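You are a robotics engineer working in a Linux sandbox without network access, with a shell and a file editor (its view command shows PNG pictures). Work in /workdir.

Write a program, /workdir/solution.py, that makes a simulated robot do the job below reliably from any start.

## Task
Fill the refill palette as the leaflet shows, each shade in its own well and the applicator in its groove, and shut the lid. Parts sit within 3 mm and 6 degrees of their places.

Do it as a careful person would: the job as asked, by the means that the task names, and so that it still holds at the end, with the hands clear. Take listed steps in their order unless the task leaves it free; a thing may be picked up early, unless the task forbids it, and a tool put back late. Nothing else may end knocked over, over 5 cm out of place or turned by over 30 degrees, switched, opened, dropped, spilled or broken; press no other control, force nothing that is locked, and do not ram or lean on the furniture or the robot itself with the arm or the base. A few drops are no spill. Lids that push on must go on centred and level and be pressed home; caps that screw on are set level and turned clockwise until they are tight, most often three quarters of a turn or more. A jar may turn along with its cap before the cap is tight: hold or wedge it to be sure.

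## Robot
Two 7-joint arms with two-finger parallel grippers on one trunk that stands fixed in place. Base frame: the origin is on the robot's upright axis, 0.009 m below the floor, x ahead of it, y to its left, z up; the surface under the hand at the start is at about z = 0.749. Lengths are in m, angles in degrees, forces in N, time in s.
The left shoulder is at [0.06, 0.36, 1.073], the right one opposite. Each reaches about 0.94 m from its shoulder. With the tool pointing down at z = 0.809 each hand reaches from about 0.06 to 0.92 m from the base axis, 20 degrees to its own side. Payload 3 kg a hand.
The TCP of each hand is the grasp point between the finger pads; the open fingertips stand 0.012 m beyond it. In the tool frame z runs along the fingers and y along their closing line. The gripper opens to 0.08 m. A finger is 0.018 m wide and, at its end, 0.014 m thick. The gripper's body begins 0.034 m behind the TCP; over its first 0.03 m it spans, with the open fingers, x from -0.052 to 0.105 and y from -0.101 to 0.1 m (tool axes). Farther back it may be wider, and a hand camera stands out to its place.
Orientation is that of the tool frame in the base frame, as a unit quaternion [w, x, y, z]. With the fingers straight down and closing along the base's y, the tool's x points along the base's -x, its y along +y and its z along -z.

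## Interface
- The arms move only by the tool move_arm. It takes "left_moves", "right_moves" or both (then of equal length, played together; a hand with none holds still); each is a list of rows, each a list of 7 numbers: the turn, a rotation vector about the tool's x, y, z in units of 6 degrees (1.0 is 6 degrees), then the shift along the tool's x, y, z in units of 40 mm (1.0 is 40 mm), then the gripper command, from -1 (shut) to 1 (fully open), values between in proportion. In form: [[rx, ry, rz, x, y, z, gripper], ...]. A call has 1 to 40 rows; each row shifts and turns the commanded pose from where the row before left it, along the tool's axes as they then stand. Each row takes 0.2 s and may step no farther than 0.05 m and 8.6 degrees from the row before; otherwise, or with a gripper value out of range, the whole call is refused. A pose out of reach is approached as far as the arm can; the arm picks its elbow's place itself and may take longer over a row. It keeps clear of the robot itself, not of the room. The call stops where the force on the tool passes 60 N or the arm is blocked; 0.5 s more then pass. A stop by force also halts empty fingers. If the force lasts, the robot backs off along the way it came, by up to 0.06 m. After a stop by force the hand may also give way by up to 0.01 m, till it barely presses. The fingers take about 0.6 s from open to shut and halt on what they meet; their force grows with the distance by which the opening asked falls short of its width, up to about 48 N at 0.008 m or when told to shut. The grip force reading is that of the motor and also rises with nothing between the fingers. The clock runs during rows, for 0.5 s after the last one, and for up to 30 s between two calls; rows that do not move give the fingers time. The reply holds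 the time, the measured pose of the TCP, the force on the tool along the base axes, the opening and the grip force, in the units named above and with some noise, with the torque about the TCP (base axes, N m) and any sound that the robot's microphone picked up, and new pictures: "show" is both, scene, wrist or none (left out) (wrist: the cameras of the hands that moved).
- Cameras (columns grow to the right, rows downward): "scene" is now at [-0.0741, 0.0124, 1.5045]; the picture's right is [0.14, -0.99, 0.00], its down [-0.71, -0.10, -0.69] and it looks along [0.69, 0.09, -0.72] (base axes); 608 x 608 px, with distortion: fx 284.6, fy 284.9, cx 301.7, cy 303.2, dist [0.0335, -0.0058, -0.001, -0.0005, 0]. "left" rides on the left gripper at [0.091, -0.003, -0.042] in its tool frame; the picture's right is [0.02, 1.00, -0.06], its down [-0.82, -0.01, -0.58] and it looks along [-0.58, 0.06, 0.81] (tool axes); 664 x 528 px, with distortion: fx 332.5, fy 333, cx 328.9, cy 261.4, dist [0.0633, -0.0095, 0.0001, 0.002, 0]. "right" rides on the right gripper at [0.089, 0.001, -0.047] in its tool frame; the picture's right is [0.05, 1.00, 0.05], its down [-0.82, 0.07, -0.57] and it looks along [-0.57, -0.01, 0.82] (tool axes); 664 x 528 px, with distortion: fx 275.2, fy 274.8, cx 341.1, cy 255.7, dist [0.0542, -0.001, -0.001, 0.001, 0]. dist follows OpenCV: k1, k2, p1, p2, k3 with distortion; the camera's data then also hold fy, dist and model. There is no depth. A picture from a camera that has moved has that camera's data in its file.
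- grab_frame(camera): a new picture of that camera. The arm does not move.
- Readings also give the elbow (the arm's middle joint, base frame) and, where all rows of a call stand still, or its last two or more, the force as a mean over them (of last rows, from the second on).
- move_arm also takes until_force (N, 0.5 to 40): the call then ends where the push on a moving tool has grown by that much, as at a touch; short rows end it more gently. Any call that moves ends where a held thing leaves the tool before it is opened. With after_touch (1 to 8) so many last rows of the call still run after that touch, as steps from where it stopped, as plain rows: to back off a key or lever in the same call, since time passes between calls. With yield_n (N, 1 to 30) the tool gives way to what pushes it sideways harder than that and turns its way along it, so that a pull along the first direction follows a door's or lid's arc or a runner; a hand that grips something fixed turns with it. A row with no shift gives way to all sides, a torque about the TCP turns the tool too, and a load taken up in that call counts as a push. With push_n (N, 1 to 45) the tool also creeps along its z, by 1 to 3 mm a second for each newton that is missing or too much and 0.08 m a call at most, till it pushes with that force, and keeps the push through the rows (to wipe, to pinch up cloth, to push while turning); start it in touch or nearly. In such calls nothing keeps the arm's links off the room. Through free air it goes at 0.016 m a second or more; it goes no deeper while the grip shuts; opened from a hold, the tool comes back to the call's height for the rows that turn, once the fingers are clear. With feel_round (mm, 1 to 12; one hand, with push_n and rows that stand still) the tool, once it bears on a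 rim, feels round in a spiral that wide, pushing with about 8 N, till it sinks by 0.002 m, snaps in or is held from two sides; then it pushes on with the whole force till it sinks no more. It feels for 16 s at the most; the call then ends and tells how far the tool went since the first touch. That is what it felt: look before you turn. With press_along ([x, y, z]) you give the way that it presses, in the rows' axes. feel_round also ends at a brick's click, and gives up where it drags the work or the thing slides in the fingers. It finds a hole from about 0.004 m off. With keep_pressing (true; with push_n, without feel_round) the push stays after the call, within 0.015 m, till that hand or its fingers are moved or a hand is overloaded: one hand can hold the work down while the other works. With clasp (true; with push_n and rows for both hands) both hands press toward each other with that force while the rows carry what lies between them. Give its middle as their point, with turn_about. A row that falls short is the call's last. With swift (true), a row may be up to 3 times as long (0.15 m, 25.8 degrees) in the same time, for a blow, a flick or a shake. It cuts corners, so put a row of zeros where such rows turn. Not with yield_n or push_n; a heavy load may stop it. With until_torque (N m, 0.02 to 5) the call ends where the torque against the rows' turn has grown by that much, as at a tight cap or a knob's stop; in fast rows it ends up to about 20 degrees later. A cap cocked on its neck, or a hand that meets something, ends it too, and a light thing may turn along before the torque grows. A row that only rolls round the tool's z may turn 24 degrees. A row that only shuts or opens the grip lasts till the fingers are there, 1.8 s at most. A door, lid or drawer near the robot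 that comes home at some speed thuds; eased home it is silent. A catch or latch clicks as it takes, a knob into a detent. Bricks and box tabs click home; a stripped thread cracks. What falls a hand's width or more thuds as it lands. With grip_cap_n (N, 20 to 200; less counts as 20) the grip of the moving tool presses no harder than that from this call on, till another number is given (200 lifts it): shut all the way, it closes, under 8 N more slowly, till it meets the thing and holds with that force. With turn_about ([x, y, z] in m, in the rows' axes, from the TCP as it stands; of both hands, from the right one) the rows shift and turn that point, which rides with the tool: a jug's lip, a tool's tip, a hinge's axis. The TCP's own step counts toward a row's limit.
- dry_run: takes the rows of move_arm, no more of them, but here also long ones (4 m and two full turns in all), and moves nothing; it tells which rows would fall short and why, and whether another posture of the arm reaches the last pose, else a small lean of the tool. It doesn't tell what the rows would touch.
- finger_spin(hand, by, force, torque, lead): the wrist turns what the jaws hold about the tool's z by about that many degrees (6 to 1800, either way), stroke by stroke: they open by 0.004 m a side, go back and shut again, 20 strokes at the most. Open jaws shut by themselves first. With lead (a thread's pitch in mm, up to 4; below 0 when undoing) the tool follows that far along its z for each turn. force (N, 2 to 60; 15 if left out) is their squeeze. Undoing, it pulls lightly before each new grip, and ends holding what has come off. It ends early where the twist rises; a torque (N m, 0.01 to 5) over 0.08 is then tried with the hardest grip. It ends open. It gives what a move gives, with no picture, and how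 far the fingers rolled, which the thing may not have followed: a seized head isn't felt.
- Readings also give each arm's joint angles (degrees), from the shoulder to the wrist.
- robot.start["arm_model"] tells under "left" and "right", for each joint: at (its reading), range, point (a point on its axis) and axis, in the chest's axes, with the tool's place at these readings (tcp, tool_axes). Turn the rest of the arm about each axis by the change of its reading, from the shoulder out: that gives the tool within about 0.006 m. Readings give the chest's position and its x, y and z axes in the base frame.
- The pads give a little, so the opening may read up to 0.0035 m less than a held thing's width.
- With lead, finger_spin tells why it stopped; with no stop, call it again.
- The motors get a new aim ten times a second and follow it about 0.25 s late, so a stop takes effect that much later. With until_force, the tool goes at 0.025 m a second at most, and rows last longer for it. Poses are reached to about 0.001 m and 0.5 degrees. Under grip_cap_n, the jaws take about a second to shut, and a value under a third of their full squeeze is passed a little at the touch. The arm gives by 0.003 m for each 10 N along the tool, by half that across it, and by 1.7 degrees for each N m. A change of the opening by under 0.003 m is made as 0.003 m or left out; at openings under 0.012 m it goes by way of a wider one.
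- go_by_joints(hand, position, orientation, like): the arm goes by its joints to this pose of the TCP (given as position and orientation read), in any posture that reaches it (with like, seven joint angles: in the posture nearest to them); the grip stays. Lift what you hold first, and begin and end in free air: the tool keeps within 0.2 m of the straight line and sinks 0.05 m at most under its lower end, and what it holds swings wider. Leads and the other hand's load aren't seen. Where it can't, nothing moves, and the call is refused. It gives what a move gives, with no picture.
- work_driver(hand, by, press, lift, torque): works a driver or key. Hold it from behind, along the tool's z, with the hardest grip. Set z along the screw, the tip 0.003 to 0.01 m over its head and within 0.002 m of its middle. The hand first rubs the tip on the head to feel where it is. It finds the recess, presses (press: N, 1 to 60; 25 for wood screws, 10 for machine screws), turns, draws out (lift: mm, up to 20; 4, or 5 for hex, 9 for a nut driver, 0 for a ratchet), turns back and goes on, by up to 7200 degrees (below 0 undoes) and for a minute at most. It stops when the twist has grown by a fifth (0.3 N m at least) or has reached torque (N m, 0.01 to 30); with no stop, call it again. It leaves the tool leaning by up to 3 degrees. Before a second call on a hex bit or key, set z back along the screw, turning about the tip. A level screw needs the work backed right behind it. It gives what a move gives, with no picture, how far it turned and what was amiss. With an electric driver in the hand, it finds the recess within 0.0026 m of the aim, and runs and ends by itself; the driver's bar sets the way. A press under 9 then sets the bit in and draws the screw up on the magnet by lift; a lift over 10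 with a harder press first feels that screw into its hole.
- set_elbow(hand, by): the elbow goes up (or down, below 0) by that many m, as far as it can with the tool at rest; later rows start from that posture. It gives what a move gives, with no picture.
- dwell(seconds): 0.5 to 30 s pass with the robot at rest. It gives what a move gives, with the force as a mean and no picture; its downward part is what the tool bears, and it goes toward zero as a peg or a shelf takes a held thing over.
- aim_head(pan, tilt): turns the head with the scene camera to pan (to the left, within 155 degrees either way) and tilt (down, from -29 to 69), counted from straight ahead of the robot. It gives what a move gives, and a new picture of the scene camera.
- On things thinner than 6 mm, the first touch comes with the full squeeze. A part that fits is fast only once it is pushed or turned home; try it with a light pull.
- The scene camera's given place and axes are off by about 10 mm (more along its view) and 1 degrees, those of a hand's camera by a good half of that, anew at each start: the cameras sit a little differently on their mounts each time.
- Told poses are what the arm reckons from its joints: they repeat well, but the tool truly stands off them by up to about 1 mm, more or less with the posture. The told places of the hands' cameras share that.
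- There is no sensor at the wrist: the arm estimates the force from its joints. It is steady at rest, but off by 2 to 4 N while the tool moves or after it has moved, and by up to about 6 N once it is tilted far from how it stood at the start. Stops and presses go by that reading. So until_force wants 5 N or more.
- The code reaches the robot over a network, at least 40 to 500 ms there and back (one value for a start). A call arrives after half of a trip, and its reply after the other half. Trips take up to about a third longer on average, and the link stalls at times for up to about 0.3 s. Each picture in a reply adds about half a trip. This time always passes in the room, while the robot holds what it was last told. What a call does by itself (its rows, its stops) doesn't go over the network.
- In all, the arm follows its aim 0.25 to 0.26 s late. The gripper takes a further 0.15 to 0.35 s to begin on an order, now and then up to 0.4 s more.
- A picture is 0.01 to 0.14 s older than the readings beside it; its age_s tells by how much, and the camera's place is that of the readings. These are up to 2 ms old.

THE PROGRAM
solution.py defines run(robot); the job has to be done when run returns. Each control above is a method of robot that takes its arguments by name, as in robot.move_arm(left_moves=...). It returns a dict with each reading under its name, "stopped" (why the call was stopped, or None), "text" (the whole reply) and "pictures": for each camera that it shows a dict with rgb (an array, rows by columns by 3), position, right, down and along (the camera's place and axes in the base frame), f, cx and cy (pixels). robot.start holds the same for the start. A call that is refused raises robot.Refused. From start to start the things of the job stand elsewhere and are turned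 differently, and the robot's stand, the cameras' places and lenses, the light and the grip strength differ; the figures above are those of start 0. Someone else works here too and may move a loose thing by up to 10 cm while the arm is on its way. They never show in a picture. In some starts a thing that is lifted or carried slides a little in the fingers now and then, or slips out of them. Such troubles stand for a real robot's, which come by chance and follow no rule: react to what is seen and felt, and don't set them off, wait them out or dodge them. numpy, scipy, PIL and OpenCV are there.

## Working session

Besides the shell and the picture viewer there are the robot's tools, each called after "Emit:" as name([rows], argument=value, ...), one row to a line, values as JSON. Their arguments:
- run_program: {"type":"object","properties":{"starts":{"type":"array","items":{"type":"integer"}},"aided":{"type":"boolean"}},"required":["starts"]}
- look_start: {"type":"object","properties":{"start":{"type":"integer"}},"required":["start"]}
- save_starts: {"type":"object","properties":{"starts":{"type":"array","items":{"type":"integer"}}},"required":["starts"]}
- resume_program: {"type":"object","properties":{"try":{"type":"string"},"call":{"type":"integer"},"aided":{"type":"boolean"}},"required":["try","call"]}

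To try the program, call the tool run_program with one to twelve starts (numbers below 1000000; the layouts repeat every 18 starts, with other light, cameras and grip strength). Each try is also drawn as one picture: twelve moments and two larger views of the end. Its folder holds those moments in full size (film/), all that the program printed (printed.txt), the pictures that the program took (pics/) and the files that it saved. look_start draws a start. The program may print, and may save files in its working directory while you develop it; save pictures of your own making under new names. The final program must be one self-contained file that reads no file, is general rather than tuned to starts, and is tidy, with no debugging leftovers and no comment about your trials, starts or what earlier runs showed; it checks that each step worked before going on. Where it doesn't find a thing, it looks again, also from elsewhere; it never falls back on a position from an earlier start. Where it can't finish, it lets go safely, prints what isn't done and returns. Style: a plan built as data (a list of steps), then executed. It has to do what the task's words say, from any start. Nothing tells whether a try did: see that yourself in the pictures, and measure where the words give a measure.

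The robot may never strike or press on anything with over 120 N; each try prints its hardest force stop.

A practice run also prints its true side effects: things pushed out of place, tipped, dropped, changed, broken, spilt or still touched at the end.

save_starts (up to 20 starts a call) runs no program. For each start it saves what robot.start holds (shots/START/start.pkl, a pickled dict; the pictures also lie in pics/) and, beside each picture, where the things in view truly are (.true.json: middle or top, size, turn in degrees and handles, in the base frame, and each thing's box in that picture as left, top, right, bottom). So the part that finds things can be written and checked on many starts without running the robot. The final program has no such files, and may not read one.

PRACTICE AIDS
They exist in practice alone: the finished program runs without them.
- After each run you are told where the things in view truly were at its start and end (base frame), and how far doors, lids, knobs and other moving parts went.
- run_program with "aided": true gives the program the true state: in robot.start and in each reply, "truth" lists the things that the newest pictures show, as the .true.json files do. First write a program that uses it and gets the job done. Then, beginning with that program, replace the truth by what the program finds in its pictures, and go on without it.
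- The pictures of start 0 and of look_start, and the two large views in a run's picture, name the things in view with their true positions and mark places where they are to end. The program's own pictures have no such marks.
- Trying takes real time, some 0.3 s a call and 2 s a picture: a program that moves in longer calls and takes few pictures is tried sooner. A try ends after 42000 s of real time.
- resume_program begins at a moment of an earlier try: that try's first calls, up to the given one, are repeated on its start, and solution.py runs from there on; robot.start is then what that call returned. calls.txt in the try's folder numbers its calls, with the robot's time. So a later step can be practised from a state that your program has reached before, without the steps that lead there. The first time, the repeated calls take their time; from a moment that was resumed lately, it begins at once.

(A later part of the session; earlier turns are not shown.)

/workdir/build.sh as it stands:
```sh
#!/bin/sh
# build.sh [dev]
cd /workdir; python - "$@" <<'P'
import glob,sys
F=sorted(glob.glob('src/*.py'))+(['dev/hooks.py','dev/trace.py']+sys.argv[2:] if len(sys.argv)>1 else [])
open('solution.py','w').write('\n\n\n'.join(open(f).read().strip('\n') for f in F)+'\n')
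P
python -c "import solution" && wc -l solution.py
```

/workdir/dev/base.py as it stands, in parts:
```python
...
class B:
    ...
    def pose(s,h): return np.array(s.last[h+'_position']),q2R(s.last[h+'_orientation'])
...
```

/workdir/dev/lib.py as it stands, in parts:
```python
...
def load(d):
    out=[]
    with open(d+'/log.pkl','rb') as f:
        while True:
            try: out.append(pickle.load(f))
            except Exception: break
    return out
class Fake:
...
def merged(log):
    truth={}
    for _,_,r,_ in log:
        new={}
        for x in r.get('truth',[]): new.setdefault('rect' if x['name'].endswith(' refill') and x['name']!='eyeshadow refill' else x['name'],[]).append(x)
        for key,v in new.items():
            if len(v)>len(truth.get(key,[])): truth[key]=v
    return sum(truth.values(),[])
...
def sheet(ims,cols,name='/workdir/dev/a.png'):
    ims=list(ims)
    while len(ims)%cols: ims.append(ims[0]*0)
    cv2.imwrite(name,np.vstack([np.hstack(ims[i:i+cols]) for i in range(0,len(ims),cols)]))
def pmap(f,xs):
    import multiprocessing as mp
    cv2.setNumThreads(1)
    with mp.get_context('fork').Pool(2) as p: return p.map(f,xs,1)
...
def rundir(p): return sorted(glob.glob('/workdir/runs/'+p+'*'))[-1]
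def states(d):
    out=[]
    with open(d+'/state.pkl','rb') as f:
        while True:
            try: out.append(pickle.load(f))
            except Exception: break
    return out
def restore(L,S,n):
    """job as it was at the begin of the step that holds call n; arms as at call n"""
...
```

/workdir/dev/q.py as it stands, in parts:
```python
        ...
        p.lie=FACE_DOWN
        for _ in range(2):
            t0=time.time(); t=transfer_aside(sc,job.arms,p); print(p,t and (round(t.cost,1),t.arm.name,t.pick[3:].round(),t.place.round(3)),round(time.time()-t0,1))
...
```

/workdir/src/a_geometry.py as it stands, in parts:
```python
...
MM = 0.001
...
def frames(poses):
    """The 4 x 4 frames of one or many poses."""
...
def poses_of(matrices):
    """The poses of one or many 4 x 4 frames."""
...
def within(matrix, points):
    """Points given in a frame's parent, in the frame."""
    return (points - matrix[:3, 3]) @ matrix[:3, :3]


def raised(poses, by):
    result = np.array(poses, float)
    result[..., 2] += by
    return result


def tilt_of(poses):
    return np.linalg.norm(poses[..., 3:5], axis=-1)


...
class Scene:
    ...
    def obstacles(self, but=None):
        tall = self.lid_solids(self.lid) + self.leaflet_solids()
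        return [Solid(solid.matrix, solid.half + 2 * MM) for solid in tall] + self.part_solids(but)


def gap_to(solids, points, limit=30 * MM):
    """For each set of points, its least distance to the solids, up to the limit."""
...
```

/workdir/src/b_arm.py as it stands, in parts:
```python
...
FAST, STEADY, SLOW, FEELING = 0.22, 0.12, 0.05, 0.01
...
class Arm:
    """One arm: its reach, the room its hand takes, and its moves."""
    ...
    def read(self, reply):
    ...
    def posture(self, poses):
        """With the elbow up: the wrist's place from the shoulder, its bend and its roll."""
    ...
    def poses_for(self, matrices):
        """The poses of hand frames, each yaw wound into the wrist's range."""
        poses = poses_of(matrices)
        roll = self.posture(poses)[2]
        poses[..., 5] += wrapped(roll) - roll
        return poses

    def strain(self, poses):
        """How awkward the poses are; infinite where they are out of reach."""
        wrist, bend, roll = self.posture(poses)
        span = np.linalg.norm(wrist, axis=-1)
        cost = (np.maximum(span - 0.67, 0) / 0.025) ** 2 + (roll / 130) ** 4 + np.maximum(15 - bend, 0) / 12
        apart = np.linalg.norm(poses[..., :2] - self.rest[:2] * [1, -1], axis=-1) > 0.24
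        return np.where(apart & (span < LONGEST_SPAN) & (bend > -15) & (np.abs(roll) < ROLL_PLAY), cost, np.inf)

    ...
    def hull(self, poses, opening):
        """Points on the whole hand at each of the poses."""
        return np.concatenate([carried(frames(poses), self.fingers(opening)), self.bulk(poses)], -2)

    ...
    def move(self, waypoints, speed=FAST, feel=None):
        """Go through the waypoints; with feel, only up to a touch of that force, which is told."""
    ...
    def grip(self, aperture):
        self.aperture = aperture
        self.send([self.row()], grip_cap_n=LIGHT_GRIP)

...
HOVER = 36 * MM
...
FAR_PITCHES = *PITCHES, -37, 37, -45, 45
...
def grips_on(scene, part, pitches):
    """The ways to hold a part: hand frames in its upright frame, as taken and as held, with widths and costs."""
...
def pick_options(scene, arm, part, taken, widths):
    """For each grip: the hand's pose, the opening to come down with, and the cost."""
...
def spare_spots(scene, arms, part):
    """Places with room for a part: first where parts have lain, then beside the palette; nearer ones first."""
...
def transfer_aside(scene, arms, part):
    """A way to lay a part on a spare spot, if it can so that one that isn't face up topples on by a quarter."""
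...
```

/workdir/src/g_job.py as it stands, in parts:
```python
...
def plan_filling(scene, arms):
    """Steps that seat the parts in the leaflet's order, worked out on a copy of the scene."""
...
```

View /workdir/dev/a.png

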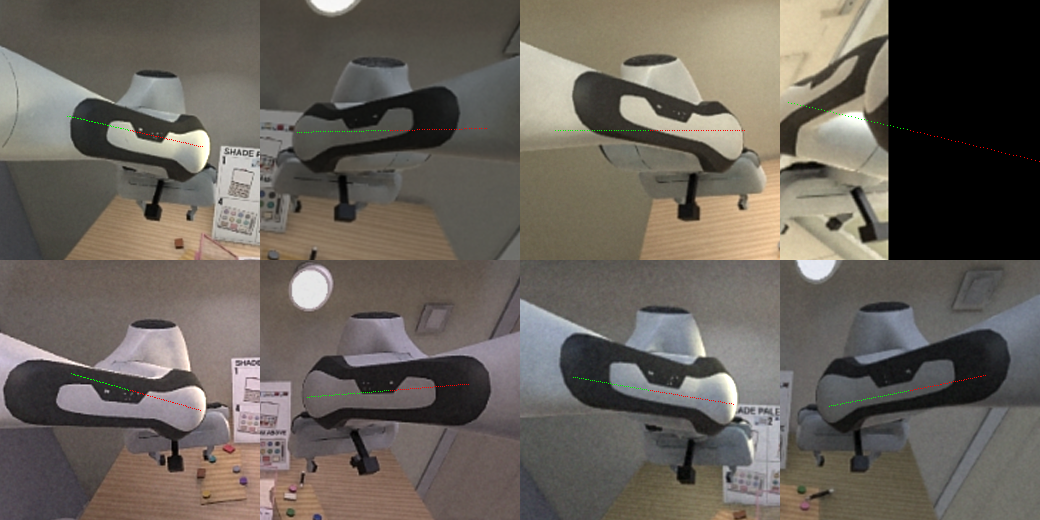

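```bash
cd /workdir && sed -n 55,114p src/a_geometry.py | grep -v '^$' | head -50; cat > dev/t22.py <<'E'
exec(open('/workdir/dev/lib.py').read())
d=rundir('025_start106'); L=load(d); S=states(d)
job=restore(L,S,400); sc=job.scene; p=sc.parts[9]
print(p.pose,'leaflet',poses_of(sc.leaflet),sc.leaflet_scale,'part in leaflet',within(sc.leaflet,p.pose[:3]))
print([ (x['name'],x['centre'],x['size'],x['yaw']) for x in merged(L) if 'leaflet' in x['name']])
for a in job.arms:
    for pitch in 0,10,20,28,37,45,52,58:
        taken,held,w,c=grips_on(sc,p,(pitch,-pitch))
        P=a.poses_for(frames(p.pose)@taken)[::3]
        wr,b,r=a.posture(P); sp=np.linalg.norm(wr,axis=-1)
        g=gap_to(sc.obstacles(but=p),a.hull(P,.05)); st=a.strain(P)
        o=np.argsort(np.maximum(sp-.706,0)+np.maximum(-g,0)+np.maximum(abs(r)-145,0)/1e3)[:3]
        print(a,pitch,*['| y%.0f sp%.0f b%.0f r%.0f g%.0f'%(P[i,5],sp[i]*1e3,b[i],r[i],g[i]*1e3) for i in o])
E
python dev/t22.py; cat dev/mc.py
```

```text
    """A step did not come out as planned."""
# ---------------------------------------------------------------- geometry
def unit(vectors):
    return vectors / np.maximum(np.linalg.norm(vectors, axis=-1, keepdims=True), 1e-12)
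def wrapped(angles, period=360):
    return (angles + period / 2) % period - period / 2
def frames(poses):
    """The 4 x 4 frames of one or many poses."""
    poses = np.asarray(poses, float)
    flat = poses.reshape(-1, 6)
    lean = Rotation.from_rotvec(flat[:, 3:] * [1, 1, 0], degrees=True)
    yaw = Rotation.from_rotvec(flat[:, 3:] * [0, 0, 1], degrees=True)
    result = np.tile(np.eye(4), (len(flat), 1, 1))
    result[:, :3, :3] = lean.as_matrix() @ yaw.as_matrix()
    result[:, :3, 3] = flat[:, :3]
    return result.reshape(*poses.shape[:-1], 4, 4)
def frame(x=0.0, y=0.0, z=0.0, lean_x=0.0, lean_y=0.0, yaw=0.0):
    return frames([x, y, z, lean_x, lean_y, yaw])
def poses_of(matrices):
    """The poses of one or many 4 x 4 frames."""
    up = matrices[..., :3, 2]
    poses = np.zeros((*up.shape[:-1], 6))
    poses[..., :3] = matrices[..., :3, 3]
    tilt = np.degrees(np.arccos(np.clip(up[..., 2:], -1, 1)))
    poses[..., 3:5] = unit(np.stack([1e-9 - up[..., 1], up[..., 0]], -1)) * tilt
    rest = np.swapaxes(frames(poses)[..., :3, :3], -1, -2) @ matrices[..., :3, :3]
    poses[..., 5] = np.degrees(np.arctan2(rest[..., 1, 0], rest[..., 0, 0]))
    return poses
def carried(matrices, points):
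    """Points given in one or many frames, in the frames' parent."""
    turned = np.asarray(points) @ np.swapaxes(matrices[..., :3, :3], -1, -2)
    return turned + matrices[..., None, :3, 3]
def within(matrix, points):
    """Points given in a frame's parent, in the frame."""
    return (points - matrix[:3, 3]) @ matrix[:3, :3]
def raised(poses, by):
    result = np.array(poses, float)
    result[..., 2] += by
    return result
def tilt_of(poses):
    return np.linalg.norm(poses[..., 3:5], axis=-1)
[ 0.8389 -0.0163  0.7511  0.      0.     44.7804] leaflet [  0.9215  -0.2576   0.8721  -9.7679 -58.6953 -99.4484] 1.0008092593074716 part in leaflet [-0.2244 -0.1657  0.043 ]
[('palette leaflet', [0.941, -0.259, 0.873], [0.42, 0.193, 0.265], -99.0)]
left 0 | y-45 sp784 b70 r26 g21 | y-45 sp784 b70 r26 g21 | y45 sp784 b70 r116 g-21
left 10 | y-45 sp753 b59 r23 g30 | y-225 sp753 b59 r-157 g2 | y-135 sp774 b67 r-59 g-16
left 20 | y-45 sp727 b48 r19 g30 | y-225 sp727 b48 r-161 g20 | y45 sp766 b65 r128 g-10
left 28 | y-45 sp711 b31 r11 g30 | y-225 sp711 b31 r-169 g30 | y-135 sp762 b64 r-47 g-6
left 37 | y-45 sp697 b18 r7 g30 | y-225 sp697 b18 r-173 g30 | y-135 sp759 b64 r-40 g-2
left 45 | y-45 sp690 b8 r4 g30 | y-225 sp690 b8 r-176 g30 | y-135 sp759 b66 r-35 g1
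left 52 | y-45 sp687 b1 r3 g30 | y-225 sp687 b1 r-177 g30 | y-135 sp761 b67 r-30 g-1
left 58 | y-45 sp689 b-5 r3 g30 | y-225 sp689 b-5 r-177 g30 | y-135 sp763 b69 r-27 g-3
right 0 | y-45 sp770 b70 r-114 g21 | y-45 sp770 b70 r-114 g21 | y135 sp770 b70 r66 g-19
right 10 | y45 sp740 b59 r-21 g-16 | y135 sp759 b66 r60 g0 | y-45 sp759 b66 r-120 g30
right 20 | y45 sp714 b42 r-16 g-10 | y225 sp714 b42 r164 g-10 | y-45 sp751 b64 r-126 g30
right 28 | y45 sp698 b27 r-8 g-6 | y225 sp698 b27 r172 g-6 | y-45 sp746 b63 r-132 g30
right 37 | y45 sp685 b15 r-3 g-2 | y225 sp685 b15 r177 g-2 | y-45 sp743 b63 r-139 g30
right 45 | y45 sp677 b7 r-1 g1 | y225 sp677 b7 r179 g1 | y-45 sp743 b64 r-144 g30
right 52 | y45 sp675 b-0 r-0 g-1 | y225 sp675 b-0 r180 g-1 | y135 sp744 b66 r31 g30
right 58 | y45 sp676 b-7 r-0 g-3 | y225 sp676 b-7 r180 g-3 | y135 sp746 b68 r27 g30
exec(open('/workdir/dev/lib.py').read())
def one(i):
    L,A=views_of(f'data/c{i}'); T=merged(L); del L; sc=true_scene(T); arms=list(A.values()); rng=np.random.default_rng(i); out=[]
    if sc.leaflet is None: return []
    for k in range(36):
        p=sc.parts[k%12]; old=p.pose.copy(); moved=k>=12
        for _ in range(50):
            a=rng.uniform(0,6.28); r=rng.uniform(.05,.1) if moved else rng.uniform(0,.02)
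            p.pose=old+[r*np.cos(a),r*np.sin(a),0,0,0,0 if p.shape is ROUND else rng.uniform(-40,40)]
            pts=carried(frames(p.pose),box_surface(-sc.half(p),sc.half(p),.005))
            if gap_to(sc.leaflet_solids()+sc.part_solids(but=p)+[sc.base_solid()],pts)>.008: break
        def ok(pitches,skews=(0,)):
            for lid in 137,30,90:
                s=replace(sc,lid=lid,parts=[p]); taken,held,w,c=grips_on(s,p,pitches)
                for sk,arm in product(skews,arms):
                    if np.isfinite(pick_options(s,arm,p,frame(yaw=sk)@taken,w+abs(sk)/2500)[2]).any(): return True
            return False
        lev=0 if ok(PITCHES) else 1 if ok(FAR_PITCHES[7:]) else 2 if p.shape is not ROUND and ok(FAR_PITCHES,(-25,25)) else 3
        out.append((i,p.name,moved,lev,p.pose[[0,1,5]].round(2),round(gap_to(sc.leaflet_solids(),pts,.2),3),round(min(np.linalg.norm(p.pose[:2]-a.shoulder[:2]) for a in arms),3))); p.pose=old
    return out
R=sum(pmap(one,range(18)),[])
for m in False,True: print(m,Counter(r[3] for r in R if r[2]==m))
for r in R:
    if r[3]>1: print(*r)
```

```bash
cd /workdir && cat > dev/t22.py <<'E'
exec(open('/workdir/dev/lib.py').read())
d=rundir('025_start106'); L=load(d); S=states(d)
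for n in 340,380,390,400:
    job=restore(L,S,n); sc=job.scene; p=sc.parts[9]
    print(n,job.step,p.pose,sc.lid,[str(s) for s in plan_filling(sc,job.arms)])
    t=transfer_aside(sc,job.arms,p); print(t and (t.arm.name,t.pick,t.place))
print(np.array(spare_spots(sc,job.arms,p)))
a=job.arms[0]; taken,held,w,c=grips_on(sc,p,FAR_PITCHES); P,o,c=pick_options(sc,a,p,taken,w); print(P[np.isfinite(c)])
k=np.isfinite(a.strain(P)); print(P[k], a.hull(P[k],.05)[...,2].min(-1)-sc.table, sc.table)
E
python dev/t22.py; grep -A3 "STEP seat oblong refill 2" runs/025_start106/trace.txt | head -12
```

```text
340 seat oblong refill 2 [ 0.8385 -0.0165  0.7516  0.      0.     40.    ] 141.0 ['seat oblong refill 2', 'seat oblong refill 3', 'seat applicator', 'check filling', 'swing lid 10', 'press lid']
('right', array([  0.834 ,  -0.0203,   0.7649,  17.9981, -21.4492,  40.    ]), array([ 0.6376,  0.0592,  0.7656, 28.    , -0.    , 90.    ]))
380 seat oblong refill 2 [ 0.839  -0.0167  0.7516  0.      0.     44.7355] 141.0 ['seat oblong refill 2']
None
390 seat oblong refill 2 [ 0.8383 -0.0168  0.752   0.      0.     44.6655] 141.0 ['seat oblong refill 2']
None
400 let go [ 0.8389 -0.0163  0.7511  0.      0.     44.7804] 141.0 ['seat oblong refill 2']
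None
[[ 0.6376  0.0651  0.7465]
 [ 0.6741 -0.051   0.7465]
 [ 0.73   -0.0348  0.7462]
 [ 0.7315  0.0805  0.746 ]
 [ 0.5435 -0.0375  0.7397]
 [ 0.6573 -0.0793  0.7397]
 [ 0.4383 -0.3236  0.7397]
 [ 0.7711 -0.1211  0.7397]
 [ 0.5521 -0.3654  0.7397]
 [ 0.6659 -0.4073  0.7397]]
[]
[[  0.8344  -0.0118   0.7617 -26.263  -26.0625 -45.2196]
 [  0.8333  -0.0107   0.7638 -26.263  -26.0625 -45.2196]
 [  0.8326  -0.01     0.7653 -26.263  -26.0625 -45.2196]
 [  0.8334  -0.0108   0.7612 -31.9415 -31.6976 -45.2196]
 [  0.8321  -0.0095   0.763  -31.9415 -31.6976 -45.2196]
 [  0.8312  -0.0086   0.7643 -31.9415 -31.6976 -45.2196]] [-0.0056 -0.0035 -0.0021 -0.0212 -0.0193 -0.0181] 0.7397119106816653
  335 STEP seat oblong refill 2 cpu 95
  344 measure [839.  -16.7  11.9   0.    0.   44.7] 0.96 up [ 0.  -0.7 -0.4 -0.3  0. ]
! 344 FAILED seat oblong refill 2
  344 STEP let go cpu 98
--
  379 STEP seat oblong refill 2 cpu 108
  385 measure [838.3 -16.8  12.3   0.    0.   44.7] 1.00 up [-0.7 -0.8 -0.  -0.3  0. ]
! 385 FAILED seat oblong refill 2
  385 STEP let go cpu 110
  386 STEP seat oblong refill 2 cpu 116
  392 measure [839.  -17.   12.2   0.    0.   44.9] 0.88 up [-0.  -1.  -0.1 -0.1  0. ]
! 392 FAILED seat oblong refill 2
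```

```bash
cd /workdir && ls runs/024_start108/pics | head -8; sed -n '150,153p' runs/024_start108/calls.txt | cut -c1-300; cat runs/024_start108/pics/$(ls runs/024_start108/pics | grep json | sed -n 50p) | tr -d ' \n' | cut -c1-600; echo; python - <<'E'
import glob,json,numpy as np
for f in sorted(glob.glob('/workdir/runs/024_start108/pics/*.json'))[33:112]:
    j=json.load(open(f)); p=np.array(j['position']); a=np.array(j['along']); 
    print(f.split('/')[-1][:5],(p*100).round().astype(int).tolist(),end='; ')
E
```

```text
000_left.json
000_left.png
000_right.json
000_right.png
000_scene.json
000_scene.png
005_left.json
005_left.png
150 317.2 s move_arm
151 317.4 s grab_frame
152 349.5 s move_arm
153 349.7 s grab_frame
{"position":[0.5625,0.2968,0.9825],"right":[-0.0371,0.9991,-0.0202],"down":[0.8677,0.0422,0.4952],"along":[0.4956,0.0008,-0.8686],"f":325.5,"cx":329.5,"cy":251.2,"fy":324.8,"dist":[0.0559,-0.018,0.0001,0.0006,0],"model":"radial","age_s":0.018}

106_l [52, 42, 86]; 116_l [61, 11, 85]; 125_l [60, 13, 86]; 127_l [68, 9, 88]; 129_l [57, 5, 88]; 134_l [60, 37, 86]; 136_l [63, 32, 88]; 138_l [52, 29, 91]; 144_l [60, 36, 85]; 154_l [61, 8, 84]; 161_l [61, 9, 86]; 163_l [69, 5, 88]; 165_l [58, 1, 88]; 169_l [71, 12, 89]; 173_l [62, 19, 88]; 175_l [74, 19, 88]; 178_l [56, 30, 98]; 180_l [54, 20, 98]; 183_l [52, 27, 89]; 187_l [60, 32, 88]; 191_l [58, 20, 91]; 197_l [57, 34, 85]; 207_l [61, 6, 84]; 214_l [59, -2, 86]; 216_l [64, 5, 88]; 218_l [66, -7, 88]; 224_r [54, -27, 86]; 226_r [52, -18, 88]; 228_r [62, -24, 88]; 231_r [54, -26, 85]; 238_r [56, -5, 83]; 245_r [56, -6, 86]; 247_r [53, 2, 88]; 251_r [64, -2, 88]; 256_r [46, -27, 85]; 258_r [45, -18, 87]; 260_r [55, -24, 87]; 263_r [47, -26, 84]; 271_r [64, -4, 84]; 279_r [64, -5, 86]; 281_r [61, 3, 91]; 283_r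 [72, -1, 88]; 285_r [81, -28, 86]; 287_r [72, -27, 88]; 289_r [81, -19, 88]; 294_r [80, -27, 85]; 300_r [67, -7, 84]; 306_r [68, -7, 86]; 308_r [59, -8, 88]; 310_r [67, 1, 88]; 313_r [72, -33, 86]; 315_r [63, -32, 88]; 317_r [72, -24, 88]; 320_r [71, -32, 85]; 328_r [79, -6, 83]; 335_r [81, -6, 86]; 337_r [72, -7, 88]; 339_r [79, 3, 88]; 345_l [63, 11, 98]; 347_l [62, 2, 98]; 350_l [47, 33, 103]; 352_l [55, 28, 103]; 354_l [66, 34, 103]; 357_l [74, 28, 103]; 359_l [44, 17, 103]; 361_l [50, 9, 103]; 363_l [65, 16, 103]; 365_l [71, 9, 103]; 370_r [52, -13, 103]; 372_r [62, -14, 103]; 374_r [70, -12, 103]; 376_r [76, -14, 103]; 378_r [48, -31, 103]; 381_r [57, -35, 103]; 383_r [68, -30, 103]; 385_r [76, -35, 103]; 387_r [45, -48, 103]; 389_r [52, -55, 103]; 391_r [65, -48, 103]; 
```

```bash
cd /workdir && cat > dev/fp.py <<'E'
exec(open('/workdir/dev/lib.py').read())
d=rundir(sys.argv[1]); s=float(sys.argv[3]); ims=[]
for n in map(int,sys.argv[4:]):
    im=cv2.imread(glob.glob(d+'/pics/%03d_*.png'%n)[0]); im=cv2.resize(im,(int(664*s),int(528*s)),interpolation=cv2.INTER_AREA); cv2.putText(im,str(n),(3,14),0,.5,(0,255,255)); ims.append(im)
sheet(ims,int(sys.argv[2]))
E
python dev/fp.py 024_start108 4 .45 231 238 245 247 271 300 320 328 335 337 339 345; sed -n '232,245p;321,335p' runs/024_start108/calls.txt | tr '\n' ';'
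```

```text
232 512.4 s move_arm;233 513.5 s move_arm;234 516.8 s move_arm;235 517.0 s grab_frame;236 518.1 s move_arm;237 519.8 s move_arm;238 521.5 s move_arm;239 523.1 s move_arm;240 525.4 s move_arm;241 527.2 s move_arm;242 527.4 s grab_frame;243 529.3 s move_arm;244 529.5 s grab_frame;245 532.0 s move_arm;321 647.3 s move_arm;322 647.5 s grab_frame;323 649.6 s move_arm;324 649.8 s grab_frame;325 652.3 s move_arm;326 654.5 s go_by_joints;327 657.3 s go_by_joints;328 660.6 s move_arm;329 660.9 s grab_frame;330 663.0 s move_arm;331 663.2 s grab_frame;332 665.7 s move_arm;333 665.9 s grab_frame;334 668.7 s move_arm;335 668.9 s grab_frame;
```

View /workdir/dev/a.png

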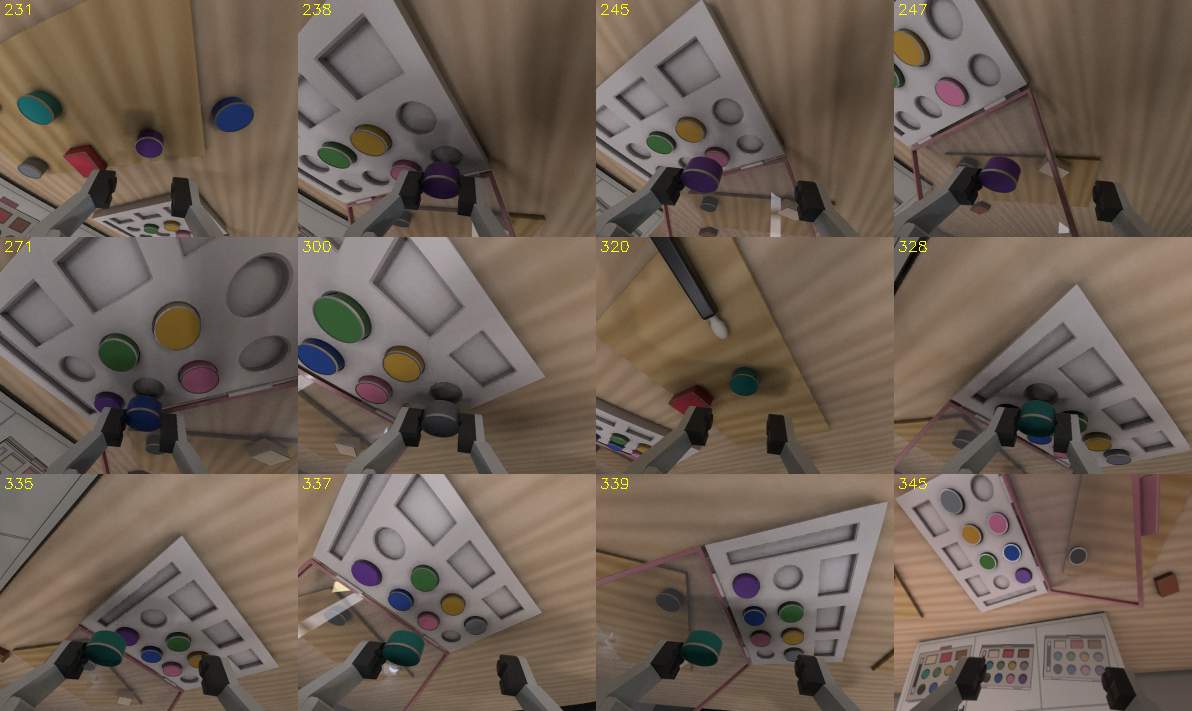

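```bash
cd /workdir && cat > dev/x1.py <<'E'
def run(robot):
    a=Arm(robot,'right'); a.aperture=0
    def show(tag):
        r=robot.grab_frame(camera='right'); P=min([x for x in r['truth'] if x['name']=='eyeshadow refill'],key=lambda x:np.linalg.norm(x['centre']-a.pose[:3]))
        print(tag,(a.pose*[1e3,1e3,1e3,1,1,1]).round(1),'op %.1f'%(a.opening*1e3),P['centre'],P['tilt'],(within(frames(a.pose),np.array(P['centre']))*1e3).round(1),a.reply['right_contact_force'])
    show('start'); print(robot.start.get('text','')[:200],robot.start.get('stopped'))
    a.grip(a.opening+4.5*MM); show('open')
    Arm.move=_move
    a.move([raised(a.pose,HOVER)],SLOW); show('up')
    for i in range(3):
        robot.dwell(seconds=5); show('wait')
    a.move([raised(a.pose,-HOVER+2*MM)],SLOW); show('down')
    a.grip(a.opening+6*MM); show('open more')
    a.move([raised(a.pose,HOVER)],SLOW); show('up')
E
./build.sh dev dev/x1.py
```

```text
1957 solution.py
```

Emit:
resume_program(try="024_start108", call=237, aided=true)

```text
start 108: the program crashed; ended at 520 s after 0 calls; force stops 0; side effects: pal blue is still touched; picture: runs/026_start108/film.png
truly, at the start (base frame, m): refill palette middle [0.674, 0.0, 0.755], turned 6.0 degrees; eyeshadow refill middle [0.588, -0.184, 0.762], turned 170.0 degrees; eyeshadow refill middle [0.561, 0.355, 0.755], turned 33.0 degrees; eyeshadow refill middle [0.516, -0.183, 0.755], turned -45.0 degrees; eyeshadow refill middle [0.71, 0.136, 0.762], turned 112.0 degrees; eyeshadow refill middle [0.739, -0.205, 0.762], turned 10.0 degrees; eyeshadow refill middle [0.621, 0.27, 0.762], turned -91.0 degrees; eyeshadow refill middle [0.68, 0.22, 0.762], turned 112.0 degrees; eyeshadow refill middle [0.651,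 -0.256, 0.762], turned 102.0 degrees; bronzer refill middle [0.801, 0.277, 0.755], turned 18.0 degrees; blush refill middle [0.666, -0.188, 0.762], turned -101.0 degrees; highlighter refill middle [0.586, 0.177, 0.762], turned -53.0 degrees; applicator middle [0.741, -0.291, 0.761], turned 72.0 degrees; shade board middle [0.646, -0.233, 0.752], turned -101.0 degrees; refill palette lid middle [0.659, 0.132, 0.8], turned to 140.0 degrees (shut 0.0, open 140.0); shade board middle [0.653, 0.214, 0.752], turned -109.0 degrees
truly, at the end (base frame, m): refill palette middle [0.675, -0.002, 0.755], turned 7.0 degrees; eyeshadow refill middle [0.724, 0.046, 0.761], turned 172.0 degrees; eyeshadow refill middle [0.639, 0.036, 0.761], turned 18.0 degrees; eyeshadow refill middle [0.683, 0.041, 0.773], turned -39.0 degrees; eyeshadow refill middle [0.71, 0.136, 0.762], turned 112.0 degrees; eyeshadow refill middle [0.739, -0.205, 0.762], turned 10.0 degrees; eyeshadow refill middle [0.644, -0.006, 0.761], turned -83.0 degrees; eyeshadow refill middle [0.686, -0.001, 0.761], turned 133.0 degrees; eyeshadow refill middle [0.652, -0.256, 0.762], turned 102.0 degrees; bronzer refill middle [0.801, 0.277, 0.755], turned 18.0 degrees; blush refill middle [0.667, -0.187, 0.762], turned -101.0 degrees; highlighter refill middle [0.586, 0.177, 0.762], turned -53.0 degrees; refill palette lid middle [0.66, 0.129, 0.8], turned to 140.0 degrees (shut 0.0, open 140.0); shade board middle [0.653, 0.214, 0.752], turned -109.0 degrees; palette leaflet middle [0.936, -0.034, 0.882], turned -91.0 degrees; shade board middle [0.646, -0.233, 0.752], turned -101.0 degrees
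truly, parts that move: refill palette lid turns from 0 (shut) to 140 (open) degrees: 140 at the start, 140 to 140 on the way, 140 at the end
Traceback (most recent call last):
  File "solution.py", line 1945, in run
    a=Arm(robot,'right'); a.aperture=0
  File "solution.py", line 293, in __init__
    self.camera = np.linalg.inv(frames(self.pose)) @ camera_frame(robot.start["pictures"][name])
                                                                  ~~~~~~~~~~~~~~~~~~~~~~~^^^^^^
KeyError: 'right'
```

```bash
cd /workdir && python - <<'E'
import glob
P=[f.split('/')[-1][:5] for f in sorted(glob.glob('runs/024_start108/pics/*.png'))][3:]
C=[l.split()[0] for l in open('runs/024_start108/calls.txt') if 'grab' in l or 'aim' in l]
print([(p,c) for p,c in zip(P,C) if p[:3] in('231','238','245','328','335')])
E
sed -n 203,214p runs/024_start108/calls.txt | tr '\n' ';'
sed -i "s/    a=Arm(robot,'right'); a.aperture=0/    robot.start['pictures']=robot.grab_frame(camera='right')['pictures']; a=Arm(robot,'right'); a.aperture=0/" dev/x1.py; ./build.sh dev dev/x1.py
```

```text
[('231_r', '198'), ('238_r', '204'), ('245_r', '211'), ('328_r', '289'), ('335_r', '295')]
203 439.3 s move_arm;204 439.5 s grab_frame;205 440.6 s move_arm;206 441.6 s move_arm;207 443.3 s move_arm;208 444.6 s move_arm;209 446.1 s move_arm;210 447.8 s move_arm;211 448.0 s grab_frame;212 449.9 s move_arm;213 450.1 s grab_frame;214 451.4 s move_arm;1957 solution.py
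```

Emit:
resume_program(try="024_start108", call=206, aided=true)

```text
start 108: the program ran to its end; ended at 469 s after 18 calls; force stops 0; side effects: none; picture: runs/027_start108/film.png
truly, at the start (base frame, m): refill palette middle [0.674, 0.0, 0.755], turned 6.0 degrees; eyeshadow refill middle [0.588, -0.184, 0.762], turned 170.0 degrees; eyeshadow refill middle [0.561, 0.355, 0.755], turned 33.0 degrees; eyeshadow refill middle [0.516, -0.183, 0.755], turned -45.0 degrees; eyeshadow refill middle [0.71, 0.136, 0.762], turned 112.0 degrees; eyeshadow refill middle [0.739, -0.205, 0.762], turned 10.0 degrees; eyeshadow refill middle [0.621, 0.27, 0.762], turned -91.0 degrees; eyeshadow refill middle [0.68, 0.22, 0.762], turned 112.0 degrees; eyeshadow refill middle [0.651, -0.256, 0.762], turned 102.0 degrees; bronzer refill middle [0.801, 0.277, 0.755], turned 18.0 degrees; blush refill middle [0.666, -0.188, 0.762], turned -101.0 degrees; highlighter refill middle [0.586, 0.177, 0.762], turned -53.0 degrees; applicator middle [0.741, -0.291, 0.761], turned 72.0 degrees; shade board middle [0.646, -0.233, 0.752], turned -101.0 degrees; refill palette lid middle [0.659, 0.132, 0.8], turned to 140.0 degrees (shut 0.0, open 140.0); shade board middle [0.653, 0.214, 0.752], turned -109.0 degrees
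truly, at the end (base frame, m): refill palette middle [0.673, -0.001, 0.755], turned 6.0 degrees; eyeshadow refill middle [0.596, 0.033, 0.761], turned 170.0 degrees; eyeshadow refill middle [0.639, 0.038, 0.761], turned 24.0 degrees; eyeshadow refill middle [0.516, -0.183, 0.755], turned -45.0 degrees; eyeshadow refill middle [0.71, 0.136, 0.762], turned 112.0 degrees; eyeshadow refill middle [0.739, -0.205, 0.762], turned 10.0 degrees; eyeshadow refill middle [0.643, -0.004, 0.761], turned -81.0 degrees; eyeshadow refill middle [0.685, 0.0, 0.761], turned 133.0 degrees; eyeshadow refill middle [0.651, -0.256, 0.762], turned 102.0 degrees; bronzer refill middle [0.801, 0.277, 0.755], turned 18.0 degrees; blush refill middle [0.666, -0.188, 0.762], turned -101.0 degrees; highlighter refill middle [0.586, 0.177, 0.762], turned -53.0 degrees; applicator middle [0.741, -0.291, 0.761], turned 72.0 degrees; refill palette lid middle [0.658, 0.13, 0.8], turned to 140.0 degrees (shut 0.0, open 140.0); shade board middle [0.653, 0.214, 0.752], turned -109.0 degrees; shade board middle [0.646, -0.233, 0.752], turned -101.0 degrees
truly, parts that move: refill palette lid turns from 0 (shut) to 140 (open) degrees: 140 at the start, 140 to 140 on the way, 140 at the end
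start [596.2  33.4 783.1  -0.3  -0.3  66.3] op 25.2 [0.596, 0.032, 0.773] 1 [ -1.3  -0.3 -10.1] [0.1, -1.4, -1.5]
t: 441.6
left_position: [0.3802, 0.5401, 1.0802]
left_orientation: [-0.001, 0.002, 1.0, -0.001]
left_contact_force: [2.0, -1.3, -1.0]
left_ft_torque: [0.18, 0.27, -0.05]
left_opening: 0.0796
left_gras None
open [596.   33.2 782.8  -0.3  -0.3  66.3] op 29.2 [0.596, 0.033, 0.761] 0 [ -0.1   0.1 -21.8] [-0.1, -1.5, -1.3]
up [596.5  33.  818.   -0.3  -0.3  66.3] op 29.2 [0.596, 0.033, 0.761] 0 [ -0.    0.9 -57. ] [-0.2, -0.6, -1.8]
wait [596.5  33.  818.   -0.3  -0.3  66.3] op 29.2 [0.596, 0.033, 0.761] 0 [ -0.    0.9 -57. ] [-0.2, -0.6, -1.8]
wait [596.5  33.  818.   -0.3  -0.3  66.3] op 29.2 [0.596, 0.033, 0.761] 0 [ -0.    0.9 -57. ] [-0.2, -0.6, -1.8]
wait [596.5  33.  818.   -0.3  -0.3  66.3] op 29.2 [0.596, 0.033, 0.761] 0 [ -0.    0.9 -57. ] [-0.2, -0.6, -1.8]
down [596.5  33.  784.8  -0.3  -0.3  66.3] op 29.2 [0.596, 0.033, 0.761] 0 [ -0.1   0.6 -23.8] [-0.8, 0.4, -0.5]
open more [596.4  32.7 784.4  -0.3  -0.3  66.3] op 35.3 [0.596, 0.033, 0.761] 0 [  0.2   0.7 -23.4] [-0.9, -0.1, -0.6]
up [596.3  32.7 820.4  -0.3  -0.3  66.3] op 35.3 [0.596, 0.033, 0.761] 0 [  0.3   0.9 -59.4] [0.0, -0.9, -0.6]
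```

```bash
cd /workdir && python - <<'E'
s=open('dev/x1.py').read()
s=s.replace("; print(robot.start.get('text','')[:200],robot.start.get('stopped'))","; a.aperture=a.opening").replace("    a.grip(a.opening+4.5*MM); show('open')\n","")
s=s.replace("range(3)","range(2)").replace("seconds=5","seconds=1")
open('dev/x1.py','w').write(s)
E
./build.sh dev dev/x1.py
```

```text
1956 solution.py
```

Emit:
resume_program(try="024_start108", call=208, aided=true)

```text
start 108: the program ran to its end; ended at 457 s after 14 calls; force stops 0; side effects: none; picture: runs/028_start108/film.png
truly, at the start (base frame, m): refill palette middle [0.674, 0.0, 0.755], turned 6.0 degrees; eyeshadow refill middle [0.588, -0.184, 0.762], turned 170.0 degrees; eyeshadow refill middle [0.561, 0.355, 0.755], turned 33.0 degrees; eyeshadow refill middle [0.516, -0.183, 0.755], turned -45.0 degrees; eyeshadow refill middle [0.71, 0.136, 0.762], turned 112.0 degrees; eyeshadow refill middle [0.739, -0.205, 0.762], turned 10.0 degrees; eyeshadow refill middle [0.621, 0.27, 0.762], turned -91.0 degrees; eyeshadow refill middle [0.68, 0.22, 0.762], turned 112.0 degrees; eyeshadow refill middle [0.651, -0.256, 0.762], turned 102.0 degrees; bronzer refill middle [0.801, 0.277, 0.755], turned 18.0 degrees; blush refill middle [0.666, -0.188, 0.762], turned -101.0 degrees; highlighter refill middle [0.586, 0.177, 0.762], turned -53.0 degrees; applicator middle [0.741, -0.291, 0.761], turned 72.0 degrees; shade board middle [0.646, -0.233, 0.752], turned -101.0 degrees; refill palette lid middle [0.659, 0.132, 0.8], turned to 140.0 degrees (shut 0.0, open 140.0); shade board middle [0.653, 0.214, 0.752], turned -109.0 degrees
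truly, at the end (base frame, m): refill palette middle [0.675, -0.002, 0.755], turned 7.0 degrees; eyeshadow refill middle [0.598, 0.031, 0.761], turned 169.0 degrees; eyeshadow refill middle [0.64, 0.036, 0.761], turned 18.0 degrees; eyeshadow refill middle [0.516, -0.183, 0.755], turned -45.0 degrees; eyeshadow refill middle [0.71, 0.136, 0.762], turned 112.0 degrees; eyeshadow refill middle [0.739, -0.205, 0.762], turned 10.0 degrees; eyeshadow refill middle [0.644, -0.006, 0.761], turned -83.0 degrees; eyeshadow refill middle [0.686, -0.001, 0.761], turned 133.0 degrees; eyeshadow refill middle [0.651, -0.256, 0.762], turned 102.0 degrees; bronzer refill middle [0.801, 0.277, 0.755], turned 18.0 degrees; blush refill middle [0.666, -0.188, 0.762], turned -101.0 degrees; highlighter refill middle [0.586, 0.177, 0.762], turned -53.0 degrees; applicator middle [0.741, -0.291, 0.761], turned 72.0 degrees; refill palette lid middle [0.66, 0.129, 0.8], turned to 140.0 degrees (shut 0.0, open 140.0); shade board middle [0.653, 0.214, 0.752], turned -109.0 degrees; shade board middle [0.646, -0.233, 0.752], turned -101.0 degrees
truly, parts that move: refill palette lid turns from 0 (shut) to 140 (open) degrees: 140 at the start, 140 to 140 on the way, 140 at the end
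start [596.3  32.9 773.4   0.2  -0.   66.3] op 29.2 [0.598, 0.031, 0.761] 0 [ -1.1  -2.3 -12.4] [0.2, -1.3, 2.2]
up [596.3  32.6 808.3   0.2   0.1  66.2] op 29.2 [0.598, 0.031, 0.797] 1 [ -0.8  -2.2 -11.3] [-1.1, -1.8, -1.7]
wait [596.3  32.6 808.3   0.2   0.1  66.2] op 29.2 [0.598, 0.031, 0.797] 1 [ -0.8  -2.2 -11.3] [-1.1, -1.8, -1.7]
wait [596.3  32.6 808.3   0.2   0.1  66.2] op 29.2 [0.598, 0.031, 0.797] 1 [ -0.8  -2.2 -11.3] [-1.1, -1.8, -1.7]
down [597.1  32.6 775.1   0.3   0.   66.3] op 29.2 [0.598, 0.031, 0.763] 1 [ -1.2  -1.5 -12.1] [-1.2, -0.4, -2.1]
open more [597.   32.5 775.    0.3   0.   66.3] op 35.3 [0.598, 0.031, 0.761] 0 [ -1.   -1.5 -14. ] [-1.2, -0.4, -2.2]
up [596.8  32.9 810.4   0.3   0.   66.2] op 35.3 [0.598, 0.031, 0.761] 0 [ -1.4  -2.  -49.4] [0.5, -2.5, -1.8]
```

```bash
cd /workdir && cat > dev/t23.py <<'E'
exec(open('/workdir/dev/lib.py').read())
def one(d):
    if not os.path.exists(d+'/log.pkl'): return []
    L=load(d); out=[]
    try: A={n:Arm(Fake(L[0][2]),n) for n in('left','right')}
    except Exception: return []
    for n in range(2,len(L)-1):
        name,k,r,tag=L[n]
        for h,a in A.items():
            m=k.get(h+'_moves')
            if m and len(m)==1 and 'grip_cap_n' in k and tag[:4]=='seat' and m[0][6]>-1 and 'until_force' in L[n-1][1] and r.get('truth') and 'left_position' in L[n+1][2]:
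                rel=[]
                for j in n-2,n-1,n,n+1:
                    if 'left_position' in L[j][2]: a.read(L[j][2])
                    P=min([x for x in L[j][2]['truth'] if x['name'][-7:]==' refill' or x['name']=='applicator'] or [dict(centre=[0,0,0])],key=lambda x:np.linalg.norm(x['centre']-a.pose[:3]))
                    rel.append(within(frames(a.pose),np.array(P['centre']))*1e3)
                out.append((d[5:],n,h,tag,bool(L[n-1][2]['stopped']),np.array(rel),tilt_of(a.pose),L[n-1][2][h+'_opening'],L[n-1][2][h+'_grasp_force']))
    return out
R=sum(pmap(one,sum([sorted(glob.glob('runs/'+a+'*')) for a in sys.argv[1:]],[])),[])
print(len(R),'touch',sum(r[4] for r in R))
for r in R:
    if np.linalg.norm(r[5][3]-r[5][2])<15 or abs(r[5][2,1])>2: print(*r[:5],r[5].round(1).tolist(),round(r[6]),r[7:])
z=np.array([r[5][1,2] for r in R if 'eyesh' in r[3] and r[6]<3]); print(np.percentile(z,[1,10,50,90,99]))
print(np.percentile([r[8] for r in R],[1,10,50,90,99]),np.percentile([r[7] for r in R if 'eyesh' in r[3]],[1,10,50,90,99]))
E
ls runs/*/log.pkl | wc -l; python dev/t23.py 01 02[0-5] | cut -c1-200; sed -n 1,53p src/a_geometry.py | grep -n "ROUND\|OBLONG\|STICK\|WELL\|FINGER"
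```

```text
60
381 touch 45
018_start9 242 right seat eyeshadow 2 False [[-0.4, -0.4, -10.8], [-0.6, -0.3, -10.7], [2.2, 2.0, -15.6], [2.7, 1.9, -51.0]] 0 (0.0236, 17.8)
018_start9 273 left seat eyeshadow 4 False [[0.0, -0.1, -9.9], [-0.3, -0.1, -10.4], [0.6, -4.0, -8.4], [0.6, -4.0, -45.4]] 0 (0.0236, 17.4)
018_start9 335 right seat eyeshadow 3 False [[-0.6, -0.2, -10.7], [-0.6, -0.5, -11.0], [-3.2, -3.9, -17.2], [-1.4, -4.1, -51.3]] 0 (0.0235, 17.5)
020_start21 165 left seat eyeshadow 5 False [[0.3, 0.3, -12.9], [-0.0, 0.4, -13.3], [1.2, 2.3, -11.3], [1.3, 2.2, -47.4]] 0 (0.0231, 17.0)
020_start31 88 left seat eyeshadow 2 False [[-0.3, -0.7, -12.3], [-0.7, -1.1, -12.4], [-0.1, 1.6, -10.9], [0.6, 1.2, -11.0]] 0 (0.024, 16.1)
020_start31 197 right seat eyeshadow 8 False [[-0.3, 0.4, -10.7], [-1.0, -0.3, -10.7], [-2.2, -2.0, -15.6], [-13.4, -2.1, -48.9]] 20 (0.0244, 16.6)
021_start28 114 right seat eyeshadow 2 False [[0.8, 1.6, -10.1], [0.2, 1.4, -9.6], [0.8, 2.2, -12.6], [1.2, 1.9, -48.4]] 0 (0.0239, 16.2)
021_start31 364 left seat oblong refill 2 False [[0.1, -0.2, -10.7], [0.2, 0.5, -10.8], [0.4, 2.5, -11.8], [0.5, 2.9, -47.6]] 0 (0.0248, 16.3)
021_start34 285 right seat eyeshadow 4 False [[-0.2, -1.2, -9.2], [-0.6, -0.8, -9.2], [-0.3, -2.9, -12.4], [-0.6, -2.7, -47.4]] 0 (0.0242, 17.1)
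022_start27 126 left seat eyeshadow 8 False [[-2.1, -0.6, -10.5], [-2.3, -0.4, -11.6], [-2.2, -2.0, -14.6], [-8.6, -2.1, -50.2]] 10 (0.0238, 17.3)
022_start34 350 left seat oblong refill 1 True [[1.0, 0.5, -10.4], [1.8, 0.3, -10.6], [3.2, 2.1, -14.6], [3.3, 2.1, -50.4]] 0 (0.0363, 17.7)
023_start24 263 left seat eyeshadow 7 True [[-0.8, -0.2, -11.4], [-1.3, 0.2, -12.1], [-2.9, 2.2, -18.0], [-15.1, 2.1, -51.8]] 20 (0.0234, 18.4)
023_start34 711 right seat applicator False [[-20.3, -1.0, -8.3], [-20.3, -1.4, -8.2], [-20.0, -2.5, -13.2], [-19.7, -2.2, -48.4]] 1 (0.0094, 25.1)
025_start106 328 left seat oblong refill 1 False [[-0.2, 0.6, -9.1], [-0.3, 0.5, -9.4], [0.3, -2.2, -12.2], [0.1, -2.2, -48.2]] 0 (0.0362, 20.8)
025_start108 379 left seat eyeshadow 4 False [[0.3, 0.0, -10.6], [0.1, 0.4, -11.1], [0.7, 2.4, -14.2], [7.4, 2.2, -49.1]] 10 (0.0252, 17.8)
025_start109 237 right seat eyeshadow 2 False [[-1.6, 1.1, -10.4], [-1.3, 0.5, -10.7], [-0.2, 2.2, -13.3], [0.6, 2.3, -48.5]] 0 (0.0254, 17.4)
025_start109 262 right seat eyeshadow 6 False [[-0.9, 1.1, -10.3], [-1.0, 0.7, -10.4], [-0.3, 2.9, -13.4], [0.0, 2.5, -48.7]] 0 (0.0254, 18.2)
[-14.3136 -12.7198 -10.3951  -9.197   -8.0984]
[15.48 16.2  17.8  20.8  25.02] [0.023  0.0234 0.0242 0.0256 0.0268]
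32:ROUND = Shape((13 * MM, 13 * MM, 6 * MM),
35:OBLONG = Shape((19 * MM, 13 * MM, 6 * MM), tuple((u * MM, -42 * MM, 0) for u in (-65, -9, 47)))
36:STICK = Shape((50 * MM, 5.25 * MM, 5.25 * MM), ((84 * MM, 0, 90),))
38:WELL_DEPTH = 6 * MM
48:FINGERTIP = 12 * MM
49:FINGER_HALF_WIDTH = 9 * MM
50:FINGER_THICKNESS = 14 * MM
```

```bash
cd /workdir && sed -n 1,75p src/c_view.py | grep -v '^$'; grep -A12 "^def palette_white" src/d_palette.py; python - <<'E'
import glob,json,numpy as np
for f in sorted(glob.glob('/workdir/runs/024_start109/pics/*.json'))[3:48]:
    j=json.load(open(f)); p=np.array(j['position'])
    print(f.split('/')[-1][:5],(p*100).round().astype(int).tolist(),end='; ')
E
cat runs/024_start109/printed.txt | uniq -c
```

```text
# ---------------------------------------------------------------- pictures
WHITENESS = np.float32([0, 0.3, 0.7])
COLOUR_AXES = np.array([[0.2, 0.2, 0.2], [1, -1, 0], [0.5, 0.5, -1]]).T
def colour_gap(first, second):
    """How far colours are apart; hue counts for more than brightness."""
    return np.linalg.norm((first - second) @ COLOUR_AXES, axis=-1)
def blurred(image, sigma):
    """A Gaussian blur that leaves unknown pixels out."""
    known = np.isfinite(image)
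    total = cv2.GaussianBlur(np.where(known, image, 0).astype(np.float32), (0, 0), sigma)
    weight = cv2.GaussianBlur(known.astype(np.float32), (0, 0), sigma)
    return np.where(known, total / np.maximum(weight, 1e-6), np.float32(np.nan))
def sampled(image, pixels):
    """An image's values at these pixels; NaN outside of it."""
    flat = np.nan_to_num(pixels.reshape(-1, 2), nan=-9).astype(np.float32)
    rows = np.pad(flat, ((0, 1024 - len(flat) % 1024), (0, 0))).reshape(-1, 1024, 2)
    values = cv2.remap(image, rows, None, cv2.INTER_LINEAR, borderValue=(np.nan,) * 4)
    return values.reshape(-1, *image.shape[2:])[:len(flat)].reshape(*pixels.shape[:-1], *image.shape[2:])
def known_median(values, axis=0):
    """The median of the values that are not NaN; NaN without any."""
    return np.ma.filled(np.ma.median(np.ma.masked_invalid(values), axis), np.nan)
def plane_grid(low, high, height, step):
    """Points on a level plane; x runs along the columns and y along the rows."""
    x, y = np.meshgrid(np.arange(low[0], high[0], step), np.arange(low[1], high[1], step))
    return np.stack([x, y, np.full_like(x, height)], -1)
def camera_frame(picture):
    axes = np.array([picture["right"], picture["down"], picture["along"]]).T
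    matrix = frame(*picture["position"])
    matrix[:3, :3] = Rotation.from_matrix(axes).as_matrix()
    return matrix
class View:
    """A picture with its camera. Colours are logarithms, and NaN where the fingers are."""
    def __init__(self, picture, arm=None):
        self.arm = arm
        self.focal = np.array([picture["f"], picture.get("fy", picture["f"])])
        self.centre = np.array([picture["cx"], picture["cy"]])
        self.distortion = picture.get("dist", np.zeros(5))
        self.told = camera_frame(picture)
        self.colour = np.log(cv2.GaussianBlur(np.float32(picture["rgb"]), (0, 0), 0.7) + 10)
        if arm:
            hidden = np.zeros(self.colour.shape[:2], np.uint8)
            for piece in arm.finger_pieces(arm.opening):
                corners = self.project(carried(frames(arm.pose), piece), limit=50)
                cv2.fillConvexPoly(hidden, cv2.convexHull(corners.astype(np.int32)), 1)
            self.colour[cv2.dilate(hidden, np.ones((7, 7), np.uint8)) > 0] = np.nan
        self.light = self.colour @ WHITENESS
    @property
    def camera(self):
        return self.told @ frames(self.arm.mount) if self.arm else self.told
    def project(self, points, camera=None, limit=4):
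        """The pixels of points; NaN for those far out of view."""
        local = within(self.camera if camera is None else camera, points)
        depth = np.maximum(local[..., 2], 1e-6)
        x, y = local[..., 0] / depth, local[..., 1] / depth
        k1, k2, p1, p2, k3 = self.distortion
        square = x * x + y * y
        r2 = np.where(square < limit, np.minimum(square, 4), np.nan)
def palette_white(scene, view):
    """The colour of the palette's top in a view."""
    points = rim_points(BASE_HALF - 5 * MM, 4 * MM)[0]
    return known_median(view.colours(carried(sized(frames(scene.palette), scene.scale), points)), 0)
005_l [46, 13, 115]; 011_r [46, -14, 115]; 015_s [-7, 0, 151]; 019_l [51, 14, 101]; 021_l [67, 20, 101]; 024_l [54, 2, 101]; 027_l [52, 14, 92]; 029_l [71, 12, 94]; 033_l [52, 8, 86]; 037_l [51, 3, 101]; 039_l [57, 22, 101]; 042_l [58, -2, 101]; 045_l [58, 3, 92]; 047_l [71, 21, 94]; 051_l [57, 8, 87]; 055_l [57, 8, 86]; 062_r [58, 1, 100]; 065_r [67, -3, 100]; 067_r [58, 13, 100]; 070_r [59, -2, 88]; 072_r [77, 6, 93]; 075_r [64, 11, 114]; 077_r [75, -1, 100]; 080_r [73, -11, 100]; 082_r [84, -12, 100]; 089_l [45, 42, 102]; 091_l [41, 29, 102]; 093_l [65, 42, 102]; 096_l [61, 29, 102]; 101_r [44, -17, 102]; 104_r [47, -26, 102]; 106_r [64, -16, 102]; 108_r [67, -25, 102]; 115_l [48, 40, 102]; 118_l [57, 36, 102]; 120_l [68, 41, 102]; 122_l [76, 36, 102]; 124_l [42, 24, 102]; 126_l [48, 17, 102]; 129_l [62, 23, 102]; 131_l [69, 17, 102]; 133_l [44, 8, 102]; 135_l [48, -1, 102]; 138_l [64, 6, 102]; 140_l [69, -2, 102];       1 calibrate hand left: the palette is no longer where it was
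      8 find parts: not found: eyeshadow 5
      1 Not done: the lid is not shut; not seated: eyeshadow 1, eyeshadow 2, eyeshadow 3, eyeshadow 4, eyeshadow 5, eyeshadow 6, eyeshadow 7, eyeshadow 8, oblong refill 1, oblong refill 2, oblong refill 3, applicator.
```

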